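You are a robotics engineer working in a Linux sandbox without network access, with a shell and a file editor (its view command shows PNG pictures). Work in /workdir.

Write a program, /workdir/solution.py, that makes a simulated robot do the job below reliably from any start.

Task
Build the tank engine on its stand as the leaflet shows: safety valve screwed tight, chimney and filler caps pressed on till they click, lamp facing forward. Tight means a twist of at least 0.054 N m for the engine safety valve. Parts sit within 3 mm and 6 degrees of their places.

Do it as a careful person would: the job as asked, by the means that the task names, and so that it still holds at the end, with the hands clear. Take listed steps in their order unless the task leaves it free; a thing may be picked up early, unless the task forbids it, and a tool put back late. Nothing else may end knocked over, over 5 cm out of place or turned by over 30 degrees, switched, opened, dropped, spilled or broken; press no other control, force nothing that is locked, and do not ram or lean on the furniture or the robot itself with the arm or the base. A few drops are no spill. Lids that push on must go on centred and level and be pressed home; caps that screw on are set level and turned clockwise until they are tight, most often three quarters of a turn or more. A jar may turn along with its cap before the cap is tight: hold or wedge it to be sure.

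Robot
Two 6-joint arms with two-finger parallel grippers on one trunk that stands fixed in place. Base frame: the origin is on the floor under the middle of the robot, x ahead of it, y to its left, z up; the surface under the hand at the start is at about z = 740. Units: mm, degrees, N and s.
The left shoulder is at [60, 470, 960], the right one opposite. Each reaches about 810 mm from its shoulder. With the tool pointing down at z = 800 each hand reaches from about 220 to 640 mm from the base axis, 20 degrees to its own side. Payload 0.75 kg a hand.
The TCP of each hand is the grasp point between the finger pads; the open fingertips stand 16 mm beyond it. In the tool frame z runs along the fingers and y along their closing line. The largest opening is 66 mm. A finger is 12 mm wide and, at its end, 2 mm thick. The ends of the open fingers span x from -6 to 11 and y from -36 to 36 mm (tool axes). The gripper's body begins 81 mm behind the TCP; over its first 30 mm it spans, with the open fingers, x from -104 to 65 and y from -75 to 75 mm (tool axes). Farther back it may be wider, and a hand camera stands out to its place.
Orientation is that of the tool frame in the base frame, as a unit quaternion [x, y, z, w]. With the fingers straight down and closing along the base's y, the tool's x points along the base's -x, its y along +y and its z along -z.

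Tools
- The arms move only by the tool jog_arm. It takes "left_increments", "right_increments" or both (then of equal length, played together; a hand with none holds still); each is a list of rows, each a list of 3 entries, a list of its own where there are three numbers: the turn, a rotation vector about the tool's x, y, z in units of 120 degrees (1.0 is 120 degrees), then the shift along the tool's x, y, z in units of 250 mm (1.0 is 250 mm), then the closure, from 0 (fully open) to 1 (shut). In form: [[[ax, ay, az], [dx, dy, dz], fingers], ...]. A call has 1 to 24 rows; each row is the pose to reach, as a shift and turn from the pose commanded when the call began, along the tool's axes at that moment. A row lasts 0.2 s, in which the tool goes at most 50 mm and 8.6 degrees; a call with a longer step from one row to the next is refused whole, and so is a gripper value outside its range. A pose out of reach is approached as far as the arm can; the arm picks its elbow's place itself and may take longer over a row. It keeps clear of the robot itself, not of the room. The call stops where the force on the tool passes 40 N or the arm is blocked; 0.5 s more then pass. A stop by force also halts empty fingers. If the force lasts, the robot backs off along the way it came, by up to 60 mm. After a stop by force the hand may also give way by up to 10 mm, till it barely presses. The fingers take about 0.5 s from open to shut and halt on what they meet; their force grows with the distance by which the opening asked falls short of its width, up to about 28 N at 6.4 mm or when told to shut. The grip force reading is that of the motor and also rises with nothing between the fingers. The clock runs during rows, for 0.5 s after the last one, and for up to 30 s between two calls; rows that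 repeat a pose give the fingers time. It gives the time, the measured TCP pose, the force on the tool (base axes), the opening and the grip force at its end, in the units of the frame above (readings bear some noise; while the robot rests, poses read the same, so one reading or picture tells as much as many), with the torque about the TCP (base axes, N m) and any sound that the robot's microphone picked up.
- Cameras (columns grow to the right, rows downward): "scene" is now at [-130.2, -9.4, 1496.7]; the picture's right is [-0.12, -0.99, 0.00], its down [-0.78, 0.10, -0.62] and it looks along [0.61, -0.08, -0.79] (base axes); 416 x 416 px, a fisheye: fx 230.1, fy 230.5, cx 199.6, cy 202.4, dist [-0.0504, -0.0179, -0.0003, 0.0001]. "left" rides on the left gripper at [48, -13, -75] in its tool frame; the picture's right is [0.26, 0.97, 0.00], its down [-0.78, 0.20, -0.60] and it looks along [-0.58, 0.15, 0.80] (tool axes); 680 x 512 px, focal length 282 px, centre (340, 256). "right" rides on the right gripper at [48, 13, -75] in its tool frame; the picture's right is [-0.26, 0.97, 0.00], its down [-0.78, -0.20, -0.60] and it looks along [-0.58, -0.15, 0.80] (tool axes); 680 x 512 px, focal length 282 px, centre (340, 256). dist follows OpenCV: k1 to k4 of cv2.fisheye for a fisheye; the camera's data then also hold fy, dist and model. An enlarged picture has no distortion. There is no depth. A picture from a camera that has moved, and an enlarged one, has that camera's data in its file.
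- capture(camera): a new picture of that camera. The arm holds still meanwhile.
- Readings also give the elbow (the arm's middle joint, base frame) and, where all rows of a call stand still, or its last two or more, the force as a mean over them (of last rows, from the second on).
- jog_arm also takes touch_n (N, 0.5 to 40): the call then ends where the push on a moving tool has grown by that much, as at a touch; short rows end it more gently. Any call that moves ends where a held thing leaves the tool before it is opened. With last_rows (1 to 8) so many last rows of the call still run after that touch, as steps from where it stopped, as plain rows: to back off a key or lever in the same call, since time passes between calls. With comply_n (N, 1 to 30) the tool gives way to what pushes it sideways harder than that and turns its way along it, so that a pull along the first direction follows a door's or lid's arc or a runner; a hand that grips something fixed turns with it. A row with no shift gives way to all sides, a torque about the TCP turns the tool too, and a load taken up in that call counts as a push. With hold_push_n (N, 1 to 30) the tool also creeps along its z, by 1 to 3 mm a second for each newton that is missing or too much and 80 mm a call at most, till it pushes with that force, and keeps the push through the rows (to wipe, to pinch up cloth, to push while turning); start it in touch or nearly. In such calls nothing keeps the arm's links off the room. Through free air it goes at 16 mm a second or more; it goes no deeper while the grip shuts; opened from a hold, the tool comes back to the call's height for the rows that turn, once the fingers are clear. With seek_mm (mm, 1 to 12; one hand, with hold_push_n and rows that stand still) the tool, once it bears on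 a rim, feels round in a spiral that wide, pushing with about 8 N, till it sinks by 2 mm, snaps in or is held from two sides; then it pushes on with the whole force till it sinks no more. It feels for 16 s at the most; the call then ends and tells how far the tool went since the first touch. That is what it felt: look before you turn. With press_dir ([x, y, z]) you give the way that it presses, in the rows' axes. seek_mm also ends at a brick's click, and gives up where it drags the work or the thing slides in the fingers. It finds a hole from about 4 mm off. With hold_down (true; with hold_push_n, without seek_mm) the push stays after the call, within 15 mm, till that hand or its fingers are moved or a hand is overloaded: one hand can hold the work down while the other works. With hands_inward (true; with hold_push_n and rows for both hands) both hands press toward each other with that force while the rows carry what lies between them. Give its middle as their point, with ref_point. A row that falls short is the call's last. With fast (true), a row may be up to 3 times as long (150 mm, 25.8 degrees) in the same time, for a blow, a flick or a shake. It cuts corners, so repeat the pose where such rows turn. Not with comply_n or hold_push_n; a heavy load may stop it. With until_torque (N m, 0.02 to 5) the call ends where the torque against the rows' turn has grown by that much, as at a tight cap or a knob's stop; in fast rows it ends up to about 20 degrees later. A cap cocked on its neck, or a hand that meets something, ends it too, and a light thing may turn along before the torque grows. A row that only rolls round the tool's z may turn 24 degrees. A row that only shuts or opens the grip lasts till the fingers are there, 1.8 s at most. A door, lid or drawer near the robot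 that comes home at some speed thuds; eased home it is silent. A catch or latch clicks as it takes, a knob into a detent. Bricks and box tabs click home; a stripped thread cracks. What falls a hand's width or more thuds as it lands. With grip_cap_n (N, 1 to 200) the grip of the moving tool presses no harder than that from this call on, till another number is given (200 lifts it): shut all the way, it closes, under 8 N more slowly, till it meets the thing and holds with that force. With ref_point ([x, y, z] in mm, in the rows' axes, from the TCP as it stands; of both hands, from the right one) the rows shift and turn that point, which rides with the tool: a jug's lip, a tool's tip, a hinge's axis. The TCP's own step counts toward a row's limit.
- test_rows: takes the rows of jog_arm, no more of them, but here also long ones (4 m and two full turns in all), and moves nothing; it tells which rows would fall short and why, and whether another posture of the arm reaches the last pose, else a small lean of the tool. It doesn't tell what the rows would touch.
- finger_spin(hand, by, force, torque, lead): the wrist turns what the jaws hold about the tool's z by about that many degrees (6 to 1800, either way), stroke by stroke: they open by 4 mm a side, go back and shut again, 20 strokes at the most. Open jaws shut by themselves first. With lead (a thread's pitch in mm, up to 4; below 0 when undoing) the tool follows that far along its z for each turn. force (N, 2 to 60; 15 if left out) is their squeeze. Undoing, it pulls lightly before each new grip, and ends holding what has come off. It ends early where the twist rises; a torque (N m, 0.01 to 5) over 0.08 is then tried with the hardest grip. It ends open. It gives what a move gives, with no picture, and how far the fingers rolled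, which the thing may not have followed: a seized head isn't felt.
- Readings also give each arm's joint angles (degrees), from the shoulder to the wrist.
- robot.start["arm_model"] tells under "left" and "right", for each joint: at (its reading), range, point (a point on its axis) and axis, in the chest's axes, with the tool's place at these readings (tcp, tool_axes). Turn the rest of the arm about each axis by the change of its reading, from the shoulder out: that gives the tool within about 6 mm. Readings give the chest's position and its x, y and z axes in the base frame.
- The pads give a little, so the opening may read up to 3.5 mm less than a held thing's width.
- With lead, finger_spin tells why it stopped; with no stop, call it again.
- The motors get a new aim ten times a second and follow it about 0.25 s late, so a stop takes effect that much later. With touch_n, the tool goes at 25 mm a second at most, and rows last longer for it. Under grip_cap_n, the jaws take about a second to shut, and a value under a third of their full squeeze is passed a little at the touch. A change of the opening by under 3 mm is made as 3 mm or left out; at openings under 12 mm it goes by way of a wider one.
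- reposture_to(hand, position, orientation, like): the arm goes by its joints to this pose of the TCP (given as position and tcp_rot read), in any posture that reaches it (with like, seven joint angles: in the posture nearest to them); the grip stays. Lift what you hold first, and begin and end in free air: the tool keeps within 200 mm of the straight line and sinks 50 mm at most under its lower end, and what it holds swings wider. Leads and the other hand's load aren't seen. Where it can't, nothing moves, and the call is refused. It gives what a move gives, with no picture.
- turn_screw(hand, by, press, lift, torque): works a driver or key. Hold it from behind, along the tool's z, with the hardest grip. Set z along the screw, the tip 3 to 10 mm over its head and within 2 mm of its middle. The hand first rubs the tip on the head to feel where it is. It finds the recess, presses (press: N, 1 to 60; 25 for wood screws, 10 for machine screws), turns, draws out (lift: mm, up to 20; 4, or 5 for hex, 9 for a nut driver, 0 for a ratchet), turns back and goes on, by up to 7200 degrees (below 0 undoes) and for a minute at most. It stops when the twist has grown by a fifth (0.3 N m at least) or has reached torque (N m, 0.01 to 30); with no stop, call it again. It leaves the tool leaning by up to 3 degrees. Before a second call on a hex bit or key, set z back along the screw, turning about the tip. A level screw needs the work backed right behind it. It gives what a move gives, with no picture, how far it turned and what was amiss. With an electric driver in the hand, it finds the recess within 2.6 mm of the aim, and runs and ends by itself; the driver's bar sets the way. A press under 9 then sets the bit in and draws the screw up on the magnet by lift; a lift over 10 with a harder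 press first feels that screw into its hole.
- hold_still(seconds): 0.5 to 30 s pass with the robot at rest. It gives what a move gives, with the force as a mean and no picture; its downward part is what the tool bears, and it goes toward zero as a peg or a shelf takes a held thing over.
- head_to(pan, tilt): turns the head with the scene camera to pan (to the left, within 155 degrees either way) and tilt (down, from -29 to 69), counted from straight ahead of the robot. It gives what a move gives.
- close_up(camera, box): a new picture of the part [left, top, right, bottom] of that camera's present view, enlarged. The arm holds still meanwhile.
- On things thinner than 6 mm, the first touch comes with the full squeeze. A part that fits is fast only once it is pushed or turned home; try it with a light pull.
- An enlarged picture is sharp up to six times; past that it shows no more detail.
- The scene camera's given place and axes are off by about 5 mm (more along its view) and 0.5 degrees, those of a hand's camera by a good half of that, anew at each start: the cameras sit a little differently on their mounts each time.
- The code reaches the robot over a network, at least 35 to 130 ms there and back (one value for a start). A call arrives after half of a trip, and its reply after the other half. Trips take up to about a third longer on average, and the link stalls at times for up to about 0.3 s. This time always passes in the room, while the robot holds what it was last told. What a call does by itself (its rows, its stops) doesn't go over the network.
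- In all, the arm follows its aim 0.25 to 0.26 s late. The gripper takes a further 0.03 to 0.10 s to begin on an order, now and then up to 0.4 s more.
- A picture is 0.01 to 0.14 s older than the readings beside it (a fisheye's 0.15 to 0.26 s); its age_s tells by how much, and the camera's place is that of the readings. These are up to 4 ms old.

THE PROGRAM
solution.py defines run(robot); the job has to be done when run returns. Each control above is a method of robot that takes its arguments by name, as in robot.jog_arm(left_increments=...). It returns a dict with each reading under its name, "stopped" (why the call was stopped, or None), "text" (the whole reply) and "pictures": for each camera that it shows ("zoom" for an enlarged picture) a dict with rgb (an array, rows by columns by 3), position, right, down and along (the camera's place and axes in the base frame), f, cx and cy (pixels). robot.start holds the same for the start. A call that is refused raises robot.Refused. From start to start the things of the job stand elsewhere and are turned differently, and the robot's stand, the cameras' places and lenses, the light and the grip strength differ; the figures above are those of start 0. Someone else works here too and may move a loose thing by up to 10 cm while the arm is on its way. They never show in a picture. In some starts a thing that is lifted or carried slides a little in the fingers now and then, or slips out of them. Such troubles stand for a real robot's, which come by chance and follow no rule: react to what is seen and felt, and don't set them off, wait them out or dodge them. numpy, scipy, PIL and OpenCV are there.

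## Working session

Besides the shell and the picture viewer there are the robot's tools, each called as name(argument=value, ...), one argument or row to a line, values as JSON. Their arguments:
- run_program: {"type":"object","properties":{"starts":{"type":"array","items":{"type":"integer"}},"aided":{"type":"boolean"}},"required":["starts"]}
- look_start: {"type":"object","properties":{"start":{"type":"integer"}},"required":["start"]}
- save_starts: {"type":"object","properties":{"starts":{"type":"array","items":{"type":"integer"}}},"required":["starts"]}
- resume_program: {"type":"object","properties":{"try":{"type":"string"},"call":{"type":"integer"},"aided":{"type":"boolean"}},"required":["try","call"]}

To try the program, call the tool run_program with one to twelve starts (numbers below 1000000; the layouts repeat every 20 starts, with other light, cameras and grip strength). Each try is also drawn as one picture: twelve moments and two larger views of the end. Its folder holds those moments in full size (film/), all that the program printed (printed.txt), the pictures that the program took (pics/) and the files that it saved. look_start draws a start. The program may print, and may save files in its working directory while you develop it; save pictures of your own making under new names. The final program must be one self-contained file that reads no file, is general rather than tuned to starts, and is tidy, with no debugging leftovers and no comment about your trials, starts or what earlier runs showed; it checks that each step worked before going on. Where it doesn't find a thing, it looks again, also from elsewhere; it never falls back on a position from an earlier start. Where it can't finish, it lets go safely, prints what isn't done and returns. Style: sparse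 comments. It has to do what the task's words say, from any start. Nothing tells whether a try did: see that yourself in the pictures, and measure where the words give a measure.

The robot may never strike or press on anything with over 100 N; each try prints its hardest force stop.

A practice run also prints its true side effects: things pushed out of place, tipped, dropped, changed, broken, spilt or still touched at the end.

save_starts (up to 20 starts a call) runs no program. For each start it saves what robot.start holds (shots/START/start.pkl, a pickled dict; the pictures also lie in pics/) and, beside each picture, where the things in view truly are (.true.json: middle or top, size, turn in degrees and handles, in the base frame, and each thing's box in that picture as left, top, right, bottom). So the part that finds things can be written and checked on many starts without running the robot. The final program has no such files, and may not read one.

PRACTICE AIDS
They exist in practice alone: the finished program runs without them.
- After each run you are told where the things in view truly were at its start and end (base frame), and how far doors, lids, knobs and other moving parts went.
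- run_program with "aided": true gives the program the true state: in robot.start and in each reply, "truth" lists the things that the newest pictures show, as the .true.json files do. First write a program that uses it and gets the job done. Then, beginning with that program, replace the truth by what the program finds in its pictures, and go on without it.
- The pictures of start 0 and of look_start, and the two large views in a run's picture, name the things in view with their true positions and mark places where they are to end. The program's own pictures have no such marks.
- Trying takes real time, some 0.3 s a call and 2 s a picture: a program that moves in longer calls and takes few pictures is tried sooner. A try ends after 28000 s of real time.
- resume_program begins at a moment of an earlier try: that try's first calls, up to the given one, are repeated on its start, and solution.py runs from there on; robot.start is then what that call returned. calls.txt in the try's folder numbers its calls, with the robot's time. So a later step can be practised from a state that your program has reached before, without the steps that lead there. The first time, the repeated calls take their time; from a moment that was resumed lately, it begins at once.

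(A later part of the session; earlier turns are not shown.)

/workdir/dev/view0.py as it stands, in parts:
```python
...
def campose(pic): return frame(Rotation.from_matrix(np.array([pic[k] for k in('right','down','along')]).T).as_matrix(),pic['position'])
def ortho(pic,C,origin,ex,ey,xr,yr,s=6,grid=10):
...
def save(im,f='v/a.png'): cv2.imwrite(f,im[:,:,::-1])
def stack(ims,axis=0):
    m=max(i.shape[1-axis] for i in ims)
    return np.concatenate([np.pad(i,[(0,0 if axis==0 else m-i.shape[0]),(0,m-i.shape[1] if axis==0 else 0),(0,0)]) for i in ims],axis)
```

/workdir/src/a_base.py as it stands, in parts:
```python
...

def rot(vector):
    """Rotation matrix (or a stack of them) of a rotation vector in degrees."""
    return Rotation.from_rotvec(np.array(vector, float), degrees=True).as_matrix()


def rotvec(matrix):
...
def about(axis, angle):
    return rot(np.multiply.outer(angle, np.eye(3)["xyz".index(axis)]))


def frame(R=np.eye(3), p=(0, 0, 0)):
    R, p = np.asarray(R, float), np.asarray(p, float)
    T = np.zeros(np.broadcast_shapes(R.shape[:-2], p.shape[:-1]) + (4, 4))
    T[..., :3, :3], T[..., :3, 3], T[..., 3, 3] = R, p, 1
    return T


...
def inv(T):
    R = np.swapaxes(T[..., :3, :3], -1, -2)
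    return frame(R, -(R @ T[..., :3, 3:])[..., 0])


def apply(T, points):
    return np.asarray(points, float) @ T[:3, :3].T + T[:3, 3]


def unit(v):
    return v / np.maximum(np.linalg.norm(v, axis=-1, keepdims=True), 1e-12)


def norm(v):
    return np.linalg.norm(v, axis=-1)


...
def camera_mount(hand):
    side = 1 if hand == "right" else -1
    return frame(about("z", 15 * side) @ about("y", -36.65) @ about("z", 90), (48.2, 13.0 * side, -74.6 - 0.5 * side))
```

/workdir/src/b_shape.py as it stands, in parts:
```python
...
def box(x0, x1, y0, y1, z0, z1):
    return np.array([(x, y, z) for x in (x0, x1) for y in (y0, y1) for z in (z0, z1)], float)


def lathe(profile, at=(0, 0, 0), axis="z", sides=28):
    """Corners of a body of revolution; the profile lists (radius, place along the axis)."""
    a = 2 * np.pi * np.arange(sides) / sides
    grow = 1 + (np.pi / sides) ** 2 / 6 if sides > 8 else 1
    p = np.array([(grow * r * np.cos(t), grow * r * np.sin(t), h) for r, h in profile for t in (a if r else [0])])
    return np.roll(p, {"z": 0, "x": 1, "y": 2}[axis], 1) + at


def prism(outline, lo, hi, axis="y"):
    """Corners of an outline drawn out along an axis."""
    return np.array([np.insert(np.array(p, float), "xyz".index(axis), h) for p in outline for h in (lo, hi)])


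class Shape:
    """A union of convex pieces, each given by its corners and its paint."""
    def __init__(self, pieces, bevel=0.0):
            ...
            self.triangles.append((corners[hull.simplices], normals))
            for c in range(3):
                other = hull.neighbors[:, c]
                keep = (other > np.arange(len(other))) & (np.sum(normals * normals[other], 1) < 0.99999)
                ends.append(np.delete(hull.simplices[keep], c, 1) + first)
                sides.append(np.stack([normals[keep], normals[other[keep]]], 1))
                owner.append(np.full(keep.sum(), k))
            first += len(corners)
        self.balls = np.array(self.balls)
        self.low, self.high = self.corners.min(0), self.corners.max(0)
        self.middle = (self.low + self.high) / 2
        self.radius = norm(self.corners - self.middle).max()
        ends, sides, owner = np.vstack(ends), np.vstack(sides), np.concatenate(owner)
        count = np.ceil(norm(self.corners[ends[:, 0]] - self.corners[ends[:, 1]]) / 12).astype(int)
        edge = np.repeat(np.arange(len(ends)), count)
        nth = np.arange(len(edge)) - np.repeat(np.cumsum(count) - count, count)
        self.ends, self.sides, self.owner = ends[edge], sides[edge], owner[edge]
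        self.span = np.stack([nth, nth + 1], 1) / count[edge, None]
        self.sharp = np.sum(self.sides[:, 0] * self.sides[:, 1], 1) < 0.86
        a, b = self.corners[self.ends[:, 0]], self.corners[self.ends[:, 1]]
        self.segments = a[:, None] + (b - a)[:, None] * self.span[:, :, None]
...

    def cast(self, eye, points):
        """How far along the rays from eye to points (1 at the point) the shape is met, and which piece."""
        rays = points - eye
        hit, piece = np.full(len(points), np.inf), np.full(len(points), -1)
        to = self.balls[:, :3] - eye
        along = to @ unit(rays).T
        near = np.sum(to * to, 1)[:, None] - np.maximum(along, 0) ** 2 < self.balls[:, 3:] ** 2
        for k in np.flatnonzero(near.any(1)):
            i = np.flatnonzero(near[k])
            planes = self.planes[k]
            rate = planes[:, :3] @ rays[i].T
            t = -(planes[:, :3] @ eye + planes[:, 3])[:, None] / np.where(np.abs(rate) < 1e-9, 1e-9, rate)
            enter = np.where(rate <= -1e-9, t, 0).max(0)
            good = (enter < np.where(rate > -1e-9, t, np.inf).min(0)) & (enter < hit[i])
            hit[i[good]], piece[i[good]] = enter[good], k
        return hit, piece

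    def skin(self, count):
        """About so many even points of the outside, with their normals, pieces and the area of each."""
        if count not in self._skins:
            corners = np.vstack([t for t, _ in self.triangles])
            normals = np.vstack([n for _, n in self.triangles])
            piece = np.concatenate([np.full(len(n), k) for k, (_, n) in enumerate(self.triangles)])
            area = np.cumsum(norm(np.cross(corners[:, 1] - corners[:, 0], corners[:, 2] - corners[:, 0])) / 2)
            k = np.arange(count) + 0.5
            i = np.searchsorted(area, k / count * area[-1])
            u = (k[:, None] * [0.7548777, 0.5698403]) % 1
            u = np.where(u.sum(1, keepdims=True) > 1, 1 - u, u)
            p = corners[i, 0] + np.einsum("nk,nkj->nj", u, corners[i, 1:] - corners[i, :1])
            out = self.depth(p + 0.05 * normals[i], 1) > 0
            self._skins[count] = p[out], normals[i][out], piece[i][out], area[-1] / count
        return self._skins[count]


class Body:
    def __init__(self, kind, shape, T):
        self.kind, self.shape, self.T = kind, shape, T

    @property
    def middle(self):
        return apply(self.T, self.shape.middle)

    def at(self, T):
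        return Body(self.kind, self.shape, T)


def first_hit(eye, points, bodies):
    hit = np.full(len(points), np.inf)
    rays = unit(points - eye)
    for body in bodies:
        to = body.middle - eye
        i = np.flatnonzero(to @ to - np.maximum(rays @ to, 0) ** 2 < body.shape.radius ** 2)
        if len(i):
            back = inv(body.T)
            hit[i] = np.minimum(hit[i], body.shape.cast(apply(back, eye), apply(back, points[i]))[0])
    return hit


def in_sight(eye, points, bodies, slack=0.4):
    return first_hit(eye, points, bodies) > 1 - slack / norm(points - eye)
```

View /workdir/v/a.png

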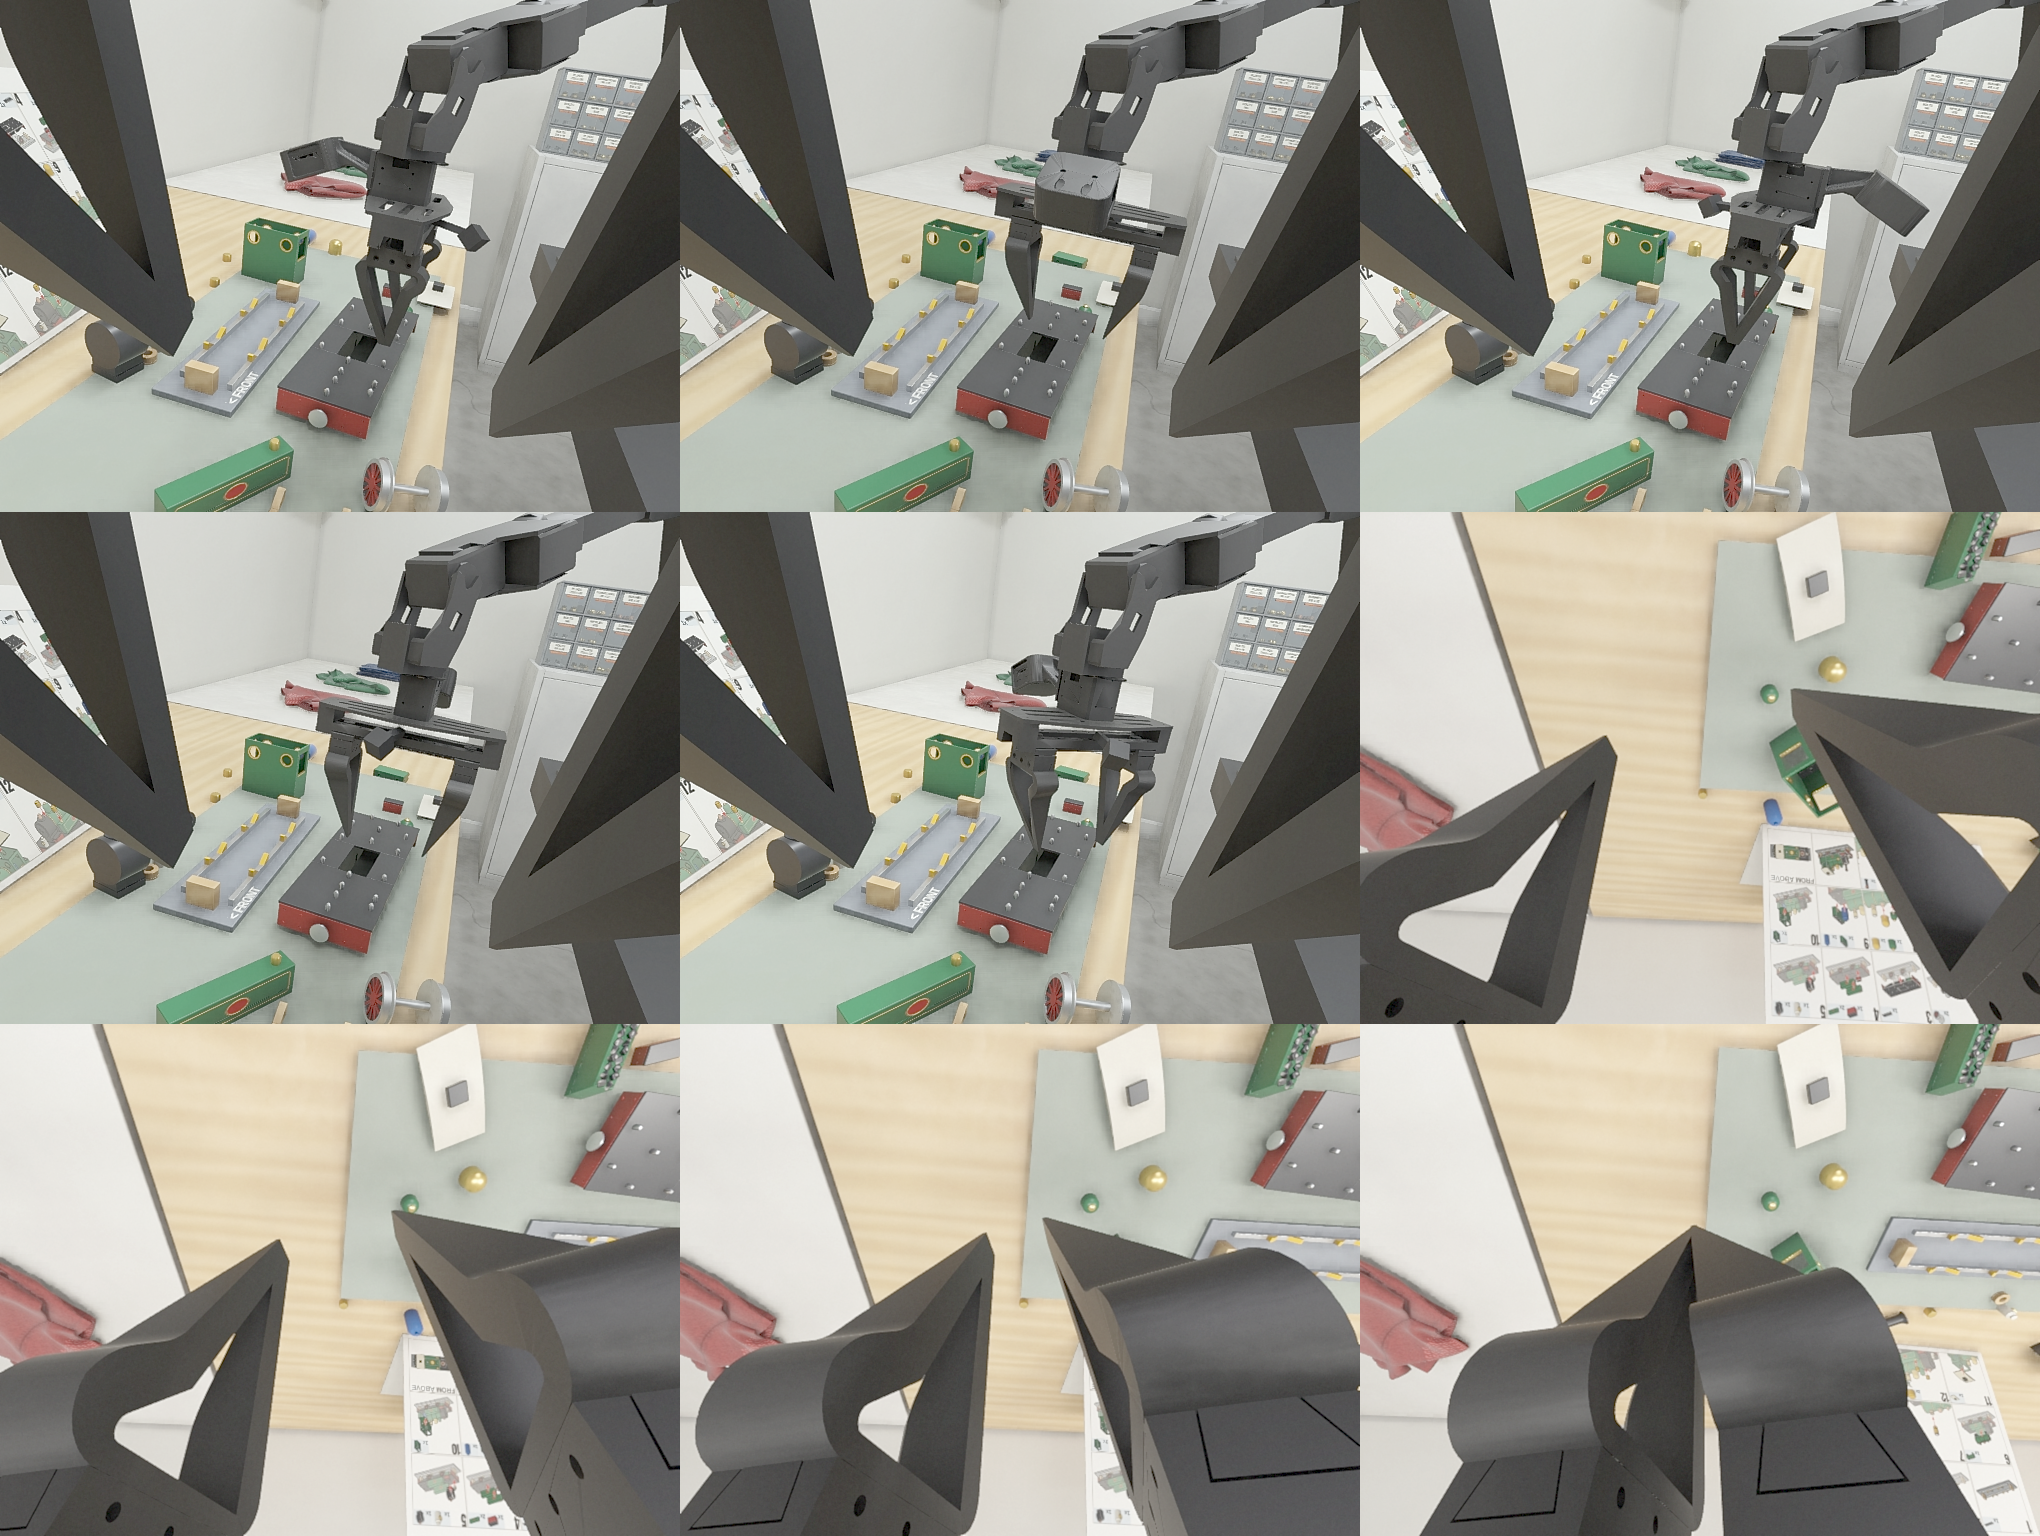

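```bash
cd /workdir && cat > /tmp/a.py <<'E'
import sys,json,glob; sys.path.insert(0,'dev')
from view0 import *
L=pickle.load(open('runs/008_start0/log.pkl','rb'))
pic=L[0]['pic']; M=camera_mount('right')
ims=[ortho(pic,M,[0,-33,0],[1,0,0],[0,0,-1],(-40,50),(-25,75),6),ortho(pic,M,[0,33,0],[1,0,0],[0,0,-1],(-40,50),(-25,75),6)]
F=sorted(glob.glob('runs/009_start0/pics/*zoom.png'))
o=[]
for f,yaw in zip(F,(0,90,180,-90)):
    j=json.load(open(f[:-3]+'json')); j=j.get('camera',j); j['rgb']=cv2.imread(f)[:,:,::-1]
    C=campose(j); T=frame(about('z',yaw)@DOWN,[370,-90,868]); C=inv(T)@C
    o.append(ortho(j,C,[0,0,0],[1,0,0] if yaw in(0,180) else [0,1,0],[0,0,-1],(-140,140),(-50,260),1.9,20))
save(stack([stack(ims,1),stack(o,1)]))
E
python3 /tmp/a.py
```

```text
(no output)
```

View /workdir/v/a.png

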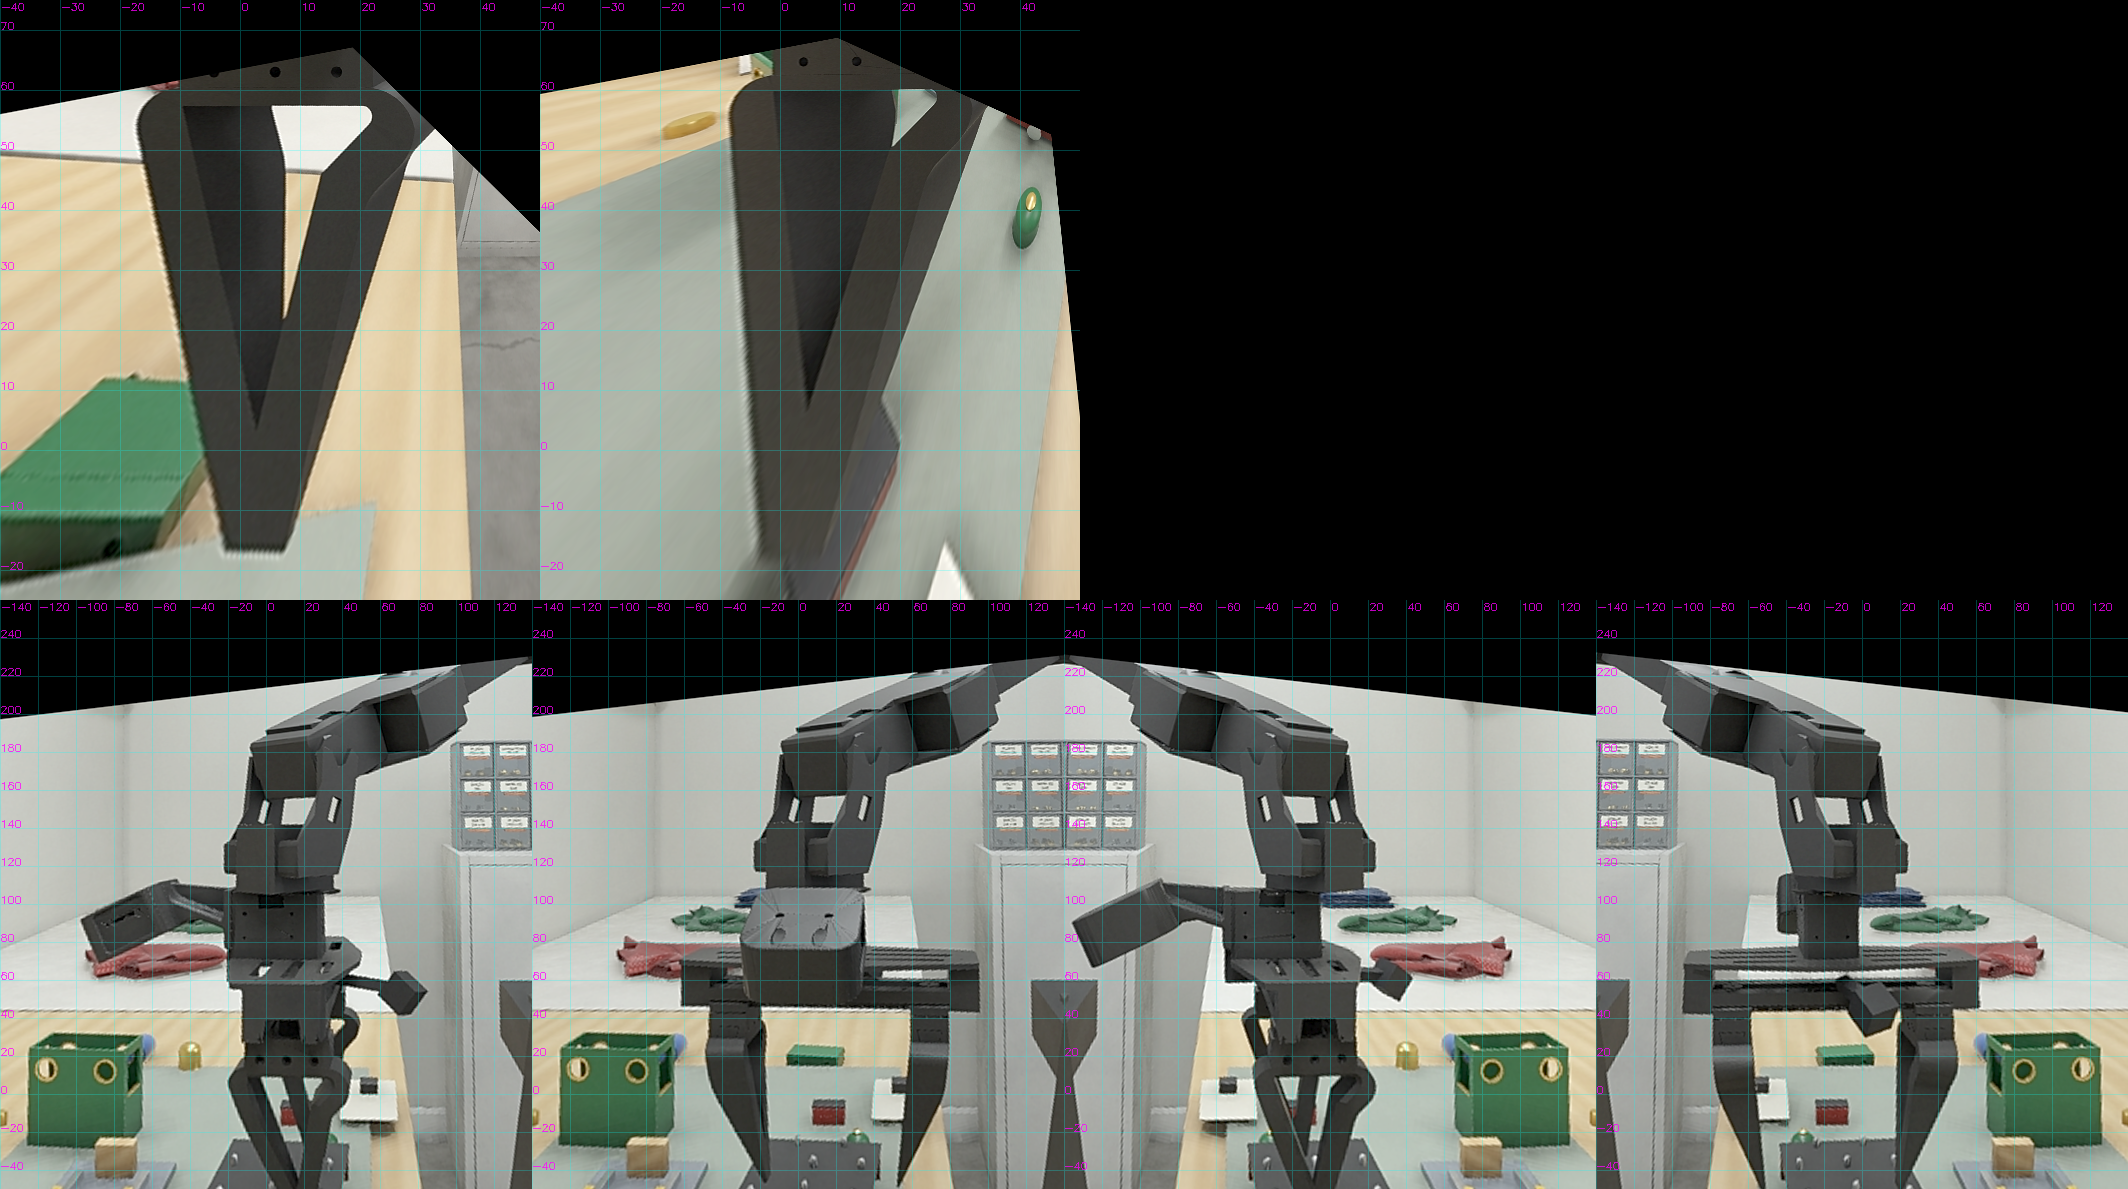

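```bash
cd /workdir && python3 - <<'E'
import re
s=open('src/b_shape.py').read()
s=s[:s.index('    def cast(self')]+'''    def cast(self, eye, points):
        """How far along the rays from eye to points (1 at the point) the shape is met, and the face met."""
        rays = points - eye
        hit, face = np.full(len(points), np.inf), np.full(len(points), -1)
        to = self.balls[:, :3] - eye
        along = to @ unit(rays).T
        near = np.sum(to * to, 1)[:, None] - np.maximum(along, 0) ** 2 < self.balls[:, 3:] ** 2
        for k in np.flatnonzero(near.any(1)):
            i = np.flatnonzero(near[k])
            planes = self.planes[k]
            gap = planes[:, :3] @ eye + planes[:, 3]
            closing = -(planes[:, :3] / np.abs(gap + 1e-9)[:, None]) @ rays[i].T
            front = np.flatnonzero(gap > 0)
            if len(front):
                last = closing[front].argmin(0)
                rate = closing[front[last], np.arange(len(i))]
                good = (rate > np.maximum(-closing[gap <= 0].min(0), 1 / hit[i]))
                hit[i[good]], face[i[good]] = 1 / rate[good], self.first_face[k] + front[last[good]]
        return hit, face

'''+s[s.index('    def skin(self'):s.index('class Body:')]+'''class Body:
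    """Anything with a pose: a part, a tool or a camera. It rides on its carrier, if it has one."""

    def __init__(self, kind, shape, local, carrier=None):
        self.kind, self.shape, self.local, self.carrier = kind, shape, local, carrier

    @property
    def T(self):
        return self.carrier.T @ self.local if self.carrier else self.local

    @T.setter
    def T(self, T):
        self.local = inv(self.carrier.T) @ T if self.carrier else T

    @property
    def middle(self):
        return apply(self.T, self.shape.middle) if self.shape else self.T[:3, 3]

    def at(self, T):
        return Body(self.kind, self.shape, T)

    def rides_on(self, other):
        return self is other or (self.carrier is not None and self.carrier.rides_on(other))


def first_hit(eye, points, bodies):
    """How far along the rays from eye to points a body is met, and its paint there."""
    hit, paint = np.full(len(points), np.inf), np.full(len(points), -1)
    rays = unit(points - eye)
    for body in bodies:
        to = body.middle - eye
        i = np.flatnonzero(to @ to - np.maximum(rays @ to, 0) ** 2 < body.shape.radius ** 2)
        if len(i):
            back = inv(body.T)
            t, face = body.shape.cast(apply(back, eye), apply(back, points[i]))
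            nearer = t < hit[i]
            hit[i[nearer]], paint[i[nearer]] = t[nearer], body.shape.face_paints[face[nearer]]
    return hit, paint


def in_sight(eye, points, bodies, slack=0.4):
    return first_hit(eye, points, bodies)[0] > 1 - slack / norm(points - eye)
'''
s=s.replace("""        self.balls = np.array(self.balls)
""","""        self.balls = np.array(self.balls)
        faces = [len(planes) for planes in self.planes]
        self.first_face = np.cumsum(faces) - faces
        self.face_paints, self.face_normals = np.repeat(self.paints, faces), np.vstack(self.planes)[:, :3]
""")
open('src/b_shape.py','w').write(s)
s=open('src/a_base.py').read()
s=s.replace('''def rot(vector):
    """Rotation matrix (or a stack of them) of a rotation vector in degrees."""
    return Rotation.from_rotvec(np.array(vector, float), degrees=True).as_matrix()
''','''def rot(vector):
    """Rotation matrix (or a stack of them) of a rotation vector in degrees."""
    vector = np.array(vector, float)
    return Rotation.from_rotvec(vector.reshape(-1, 3), degrees=True).as_matrix().reshape(vector.shape + (3,))
''')
s=s.replace('''def norm(v):
    return np.linalg.norm(v, axis=-1)
''','''def norm(v):
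    return np.sqrt(np.sum(np.square(v), -1))
''').replace("np.maximum(np.linalg.norm(v, axis=-1, keepdims=True), 1e-12)","np.maximum(norm(v), 1e-12)[..., None]")
open('src/a_base.py','w').write(s)
E
cat > src/c_models.py <<'E'
from b_shape import *


# ---------------------------------------------------------------- the kit: x forward, y left, z up from a part's foot

WOOD, BOARD, SLATE, PAPER, YELLOW, GREEN, BLACK, RED, BLUE, BRASS, COPPER, STEEL, WHITE, CREAM, SPOKES = range(15)
SIDES = (1, -1)
FOOTPLATE_PINS = [(112.0, 0), (89.0, 0), (71.0, 0), (47.5, 0), (-42.5, 0), (92.0, 36.5), (76.0, 36.5), (-77.0, 0)] + [
    (x, s * y) for s in SIDES for x, y in ((33.5, 35.0), (-33.5, 35.0), (-77.0, 35.1), (-110.0, 18.0))]


def bench():
    pieces = [(box(-380.0, 380.1, -110.0, 200.0, -9.0, 0), BOARD), (box(-140.0, 140.0, -42.0, 42.0, 0, 7.0), SLATE),
              (lathe([(9.0, 0), (9.0, 7.5)], (95.0, -80.0, 0)), WOOD)]
    for s in SIDES:
        pieces += [(box(-111.0, 111.0, s * 22.0, s * 28.0, 7.0, 14.0), STEEL),
                   (box(s * 111.1, s * 122.0, -15.0, 15.0, 7.0, 34.0), WOOD)]
        for x, way in ((46.0, 1), (46.0, -1), (-46.0, 1), (-46.0, -1)):
            wedge = [(x + way * 7.5, 14.0), (x + way * 21.5, 14.0), (x + way * 21.5, 20.0), (x + way * 19.0, 21.0),
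                     (x + way * 7.5, 15.1)]
            pieces.append((prism(wedge, s * 22.1, s * 28.1), YELLOW))
    for x in (230.0, 320.0):
        for y in (115.0, 165.0):
            pieces.append((box(x - 20.1, x + 20.1, y - 3.0, y + 3.0, 0, 3.1), WOOD))
            for s in SIDES:
                wedge = [(x + s * 6.0, 3.1), (x + s * 20.1, 3.1), (x + s * 20.1, 8.0), (x + s * 17.0, 9.1)]
                pieces.append((prism(wedge, y - 3.0, y + 3.0), WOOD))
    return pieces


def wheelset():
    pieces = [(lathe([(3.0, -21.5), (3.0, 21.5)], axis="y", sides=12), STEEL)]
    for s in SIDES:
        pieces += [(lathe([(21.0, s * 21.5), (21.0, s * 23.0)], axis="y", sides=36), STEEL),
                   (lathe([(19.0, s * 23.0), (19.0, s * 28.2)], axis="y", sides=36), STEEL),
                   (lathe([(16.0, s * 28.2), (16.0, s * 28.2 + s / 5)], axis="y"), SPOKES)]
    return pieces


def chassis():
    pieces = [(box(37.0, 120.0, -46.0, 46.0, -3.0, 0), BLACK), (box(-120.0, -25.0, -46.0, 46.0, -3.0, 0), BLACK)]
    for s in SIDES:
        y = s * 16.5, s * 19.5
        pieces += [(box(-25.0, 37.0, s * 16.0, s * 46.0, -3.0, 0), BLACK),
                   (box(s * 116.0, s * 119.9, -45.0, 45.0, -25.1, -3.0), RED),
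                   (lathe([(3.5, s * 119.9), (3.5, s * 128.0)], (0, 0, -14.0), "x", 12), BLACK),
                   (lathe([(9.0, s * 128.0), (9.0, s * 130.0)], (0, 0, -14.0), "x", 20), STEEL),
                   (prism([(-42.0, -3.0), (42.0, -3.0), (42.0, -30.0), (38.0, -34.0), (-38.0, -34.0), (-42.0, -30.0)], *y), BLACK),
                   (lathe([(8.0, 72.0), (8.0, 100.0)], (0, s * 31.0, -17.0), "x", 16), GREEN)]
        pieces += [(prism([(e * 50.0, -3.0), (e * 116.0, -3.0), (e * 116.0, -18.0), (e * 70.0, -34.0), (e * 54.0, -34.0),
                           (e * 50.0, -30.0)], *y), BLACK) for e in SIDES]
    return pieces + [(lathe([(2.5, 0), (2.5, 5.5), (1.5, 8.1)], (x, y, 0), sides=12), STEEL) for x, y in FOOTPLATE_PINS]


def toolbox():
    return [(box(-15.0, 15.0, -7.5, 7.5, 0, 15.1), RED), (box(-15.5, 15.5, -8.0, 8.0, 15.1, 18.0), BLACK)]


def tank():
    badge = lathe([(1, -10.3), (1, 10.3)], axis="y", sides=20) * [9.0, 1, 6.0] + [0, 0, 15.0]
    return [(box(-52.5, 52.5, -10.0, 10.0, 0, 29.0), GREEN), (badge, RED),
            (lathe([(3.5, 29.0), (3.5, 34.5), (2.5, 36.0)], (43.0, 0, 0), sides=16), BRASS)]


def lamp():
    return [(lathe([(7.0, 0), (7.0, 18.0), (4.0, 21.0)], sides=20), WHITE),
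            (lathe([(3.9, 21.0), (3.9, 25.0)], sides=16), WHITE),
            (lathe([(4.5, 5), (4.5, 8.5), (2.5, 9.8)], (0, 0, 13.0), "x", 16), BRASS)]


def smokebox():
    return [(box(-17.0, 17.0, -17.1, 17.1, 0, 8.0), BLACK), (box(-16.0, 16.0, -15.0, 15.0, 8.0, 20), BLACK),
            (lathe([(24.0, -18.0), (24.0, 18.0)], (0, 0, 36.0), "x", 36), BLACK),
            (lathe([(20.0, 18.0), (20.0, 19.5), (8, 21.5)], (0, 0, 36.0), "x"), BLACK),
            (box(21, 23.0, -1.2, 1.2, 27.0, 38.0), STEEL),
            (lathe([(12.0, 55), (12.0, 61.0)], sides=24), BLACK),
            (lathe([(4.5, 61.0), (4.5, 69.0), (3.3, 71.0)], sides=16), COPPER)]


def boiler():
    pieces = [(lathe([(21.0, -57.0), (21.0, 57.0)], (0, 0, 36.0), "x", 36), GREEN),
              (box(39.0, 53.0, -13.0, 13.0, 0, 19), BLACK), (box(-54.0, -32.0, -13.1, 13.1, 0, 19), BLACK),
              (lathe([(10.5, 52), (10.5, 58.0)], (38.0, 0, 0), sides=24), GREEN),
              (lathe([(3.5, 58.0), (3.5, 65.0), (2.3, 67.0)], (38.0, 0, 0), sides=16), COPPER),
              (lathe([(12.5, 51), (12.5, 58.0)], (4.0, 0, 0), sides=24), GREEN),
              (lathe([(5.5, 58.0), (5.5, 65.0), (4.3, 67.0)], (4.0, 0, 0), sides=16), COPPER),
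              (lathe([(7.0, 55), (7.0, 65.1)], (-32.1, 0, 0), sides=20), COPPER)]
    return pieces + [(lathe([(21.3, x - 1.25), (21.3, x + 1.25)], (0, 0, 36.0), "x", 36), BRASS)
                     for x in (-54.5, -16.0, 20.0, 54.6)]


def valve():
    return [(lathe([(2.4, -5.0), (3.0, -4.4), (3.0, 0)], sides=16), BRASS),
            (lathe([(8.3, 0), (8.3, 5.1)], sides=6), BRASS),
            (lathe([(6.0, 5.1), (7.5, 8.0), (7.5, 22.0), (6.1, 23.5)], sides=24), BRASS),
            (lathe([(5.0, 23.5), (5.0, 25.2), (4.2, 26.0)], sides=16), STEEL)]


def sand_dome():
    return [(lathe([(10.5, 0), (10.5, 1.0), (9.5, 2.5)]), GREEN),
            (lathe([(9.5, 2.5), (9.5, 13.0), (8.8, 16.0), (6.8, 18.7), (3.6, 20.4)]), GREEN),
            (lathe([(3.5, 20.4), (3.5, 22.5), (2, 23.0)], sides=16), BRASS)]


def steam_dome():
    return [(lathe([(12.5, 0), (12.5, 1.0), (11.5, 2.5)]), BRASS),
            (lathe([(11.5, 2.5), (11.5, 17.0), (10.7, 20.8), (8.2, 24.2), (4.5, 26.3), (0, 27.0)]), BRASS)]


def bunker():
    return [(box(-9.0, 9.0, -30.0, 30.0, 0, 31.0), GREEN), (box(-7.5, 7.5, -28.5, 28.5, 31.0, 34.5), BLACK)]


def gas_tank():
    return [(lathe([(12.0, 0), (13.0, 1.0), (13.0, 37.0), (9.0, 42.0), (3, 44.0)]), BLUE),
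            (lathe([(2.6, 44.0), (2.6, 49.0)], sides=12), BLUE)]


def cab():
    pieces = []
    for s in SIDES:
        y = s * 42.0, s * 44.0
        pieces += [(box(s * 20.0, s * 22.0, -44.0, 44.0, 0, 84.0), GREEN), (box(-20.0, 20.0, *y, 0, 46.0), GREEN),
                   (box(-20.0, 20.0, *y, 76.0, 84.0), GREEN), (box(-20.0, 20.0, s * 28.0, s * 42.0, 0, 8.0), BLACK),
                   (box(-15.0, 15.0, s * 42.0, s * 44.5, 46.0, 47.5), BRASS)]
        for e in SIDES:
            pieces += [(box(e * 15.0, e * 20.0, *y, 46.0, 76.0), GREEN),
                       (lathe([(9.0, s * 19.6), (9.0, s * 22.5)], (0, e * 28.1, 69.0), "x", 20), BRASS)]
    return pieces


def roof():
    arch = [(y, 5.0 + 1.5 + 9.5 * (1 - (y / 48.0) ** 2)) for y in np.linspace(-48.0, 48.0, 11)]
    return [(prism(arch + [(-48.0, 5.0), (48.0, 5.0)], -26.5, 26.5, "x"), CREAM),
            (box(-8.0, 8.0, -8.1, 8.1, 15, 25.0), BLACK), (box(-19.0, 19.0, -41.0, 41.0, 0, 5.0), BLACK)]


def cap():
    return [(lathe([(7.5, 0), (7.5, 11.5), (6.2, 13.0)], sides=24), BRASS)]


def chimney():
    return [(lathe([(11.0, 0), (11.0, 1.5), (7.5, 6.0)]), BLACK), (lathe([(7.5, 6.0), (7.6, 38.0)], sides=24), BLACK),
            (lathe([(7.6, 38.0), (10.5, 43.0), (10.5, 45.0)]), COPPER), (lathe([(8.5, 45.0), (8.5, 48.0)]), COPPER)]


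def finger():
    """The finger on the tool's +y side, shut."""
    tip = [(-2.8, 0, 16.0), (7.7, 0, 16.0), (-2.8, 2.0, 16.0), (7.7, 2.0, 16.0)]
    waist = [(-11.5, 16.0, -26.0), (17.4, 16.0, -26.0)]
    root = [(-17.0, 0, -54.0), (22.0, 0, -46.0), (-17.0, 22.0, -54.0), (22.0, 21.0, -46.0)]
    return [(np.array(tip + waist + root), BLACK), (lathe([(6.7, 0), (6.7, 22.1)], (22.2, 0, -55.0), "y", 16), BLACK),
            (prism([(-17.0, -54.0), (22.0, -46.0), (23.0, -60), (23.0, -82), (-12.0, -82), (-12.0, -61)], 0, 22.1), BLACK)]


def palm():
    return [(box(-27, 37, -77, 77, -108, -78), BLACK), (box(35, 68, -26, 26, -100, -66), BLACK),
            (prism([(-25, -108), (-25, -135), (-68, -147), (-112, -126), (-102, -99)], -28, 28), BLACK),
            (box(-34, 34, -34, 34, -235, -108), BLACK)]


MODELS = {"wheelset": wheelset, "chassis": chassis, "toolbox": toolbox, "tank": tank, "lamp": lamp,
          "smokebox": smokebox, "boiler": boiler, "valve": valve, "sand dome": sand_dome, "steam dome": steam_dome,
          "bunker": bunker, "gas tank": gas_tank, "cab": cab, "roof": roof, "cap": cap, "chimney": chimney,
          "bench": bench, "finger": finger, "palm": palm}
SHAPES = {kind: Shape(model()) for kind, model in MODELS.items()}
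SHAPES["other finger"] = Shape([(corners * [1, -1, 1], paint) for corners, paint in finger()])
E
cd src && python3 -c "
import time; t=time.time()
from c_models import *
print(time.time()-t)
for k,s in SHAPES.items(): print(k,s.high-s.low,len(s.planes),len(s.ends))"
```

```text
0.6329410076141357
wheelset [42.05330805 56.8        42.05330805] 7 672
chassis [260.   92.   42.1] 34 1888
toolbox [31. 16. 18.] 2 52
tank [105.   20.6  36. ] 3 216
lamp [16.82878635 14.05757269 25.        ] 3 248
smokebox [41.         48.06092348 71.        ] 7 568
boiler [114.          42.65406959  67.        ] 12 1284
valve [16.6        15.04283682 31.        ] 4 370
sand dome [21.04406073 21.04406073 23.        ] 3 472
steam dome [25.05245325 25.05245325 27.        ] 2 448
bunker [18.  60.  34.5] 2 72
gas tank [26.05455138 26.05455138 49.        ] 2 344
cab [45. 89. 84.] 18 664
roof [53. 96. 25.] 3 173
cap [15.04283682 15.04283682 13.        ] 1 120
chimney [22.04615886 22.04615886 48.        ] 4 484
bench [760.1 310.   43. ] 27 1176
finger [45.94305101 22.1        98.        ] 3 157
palm [180. 154. 169.] 4 293
other finger [45.94305101 22.1        98.        ] 3 157
```

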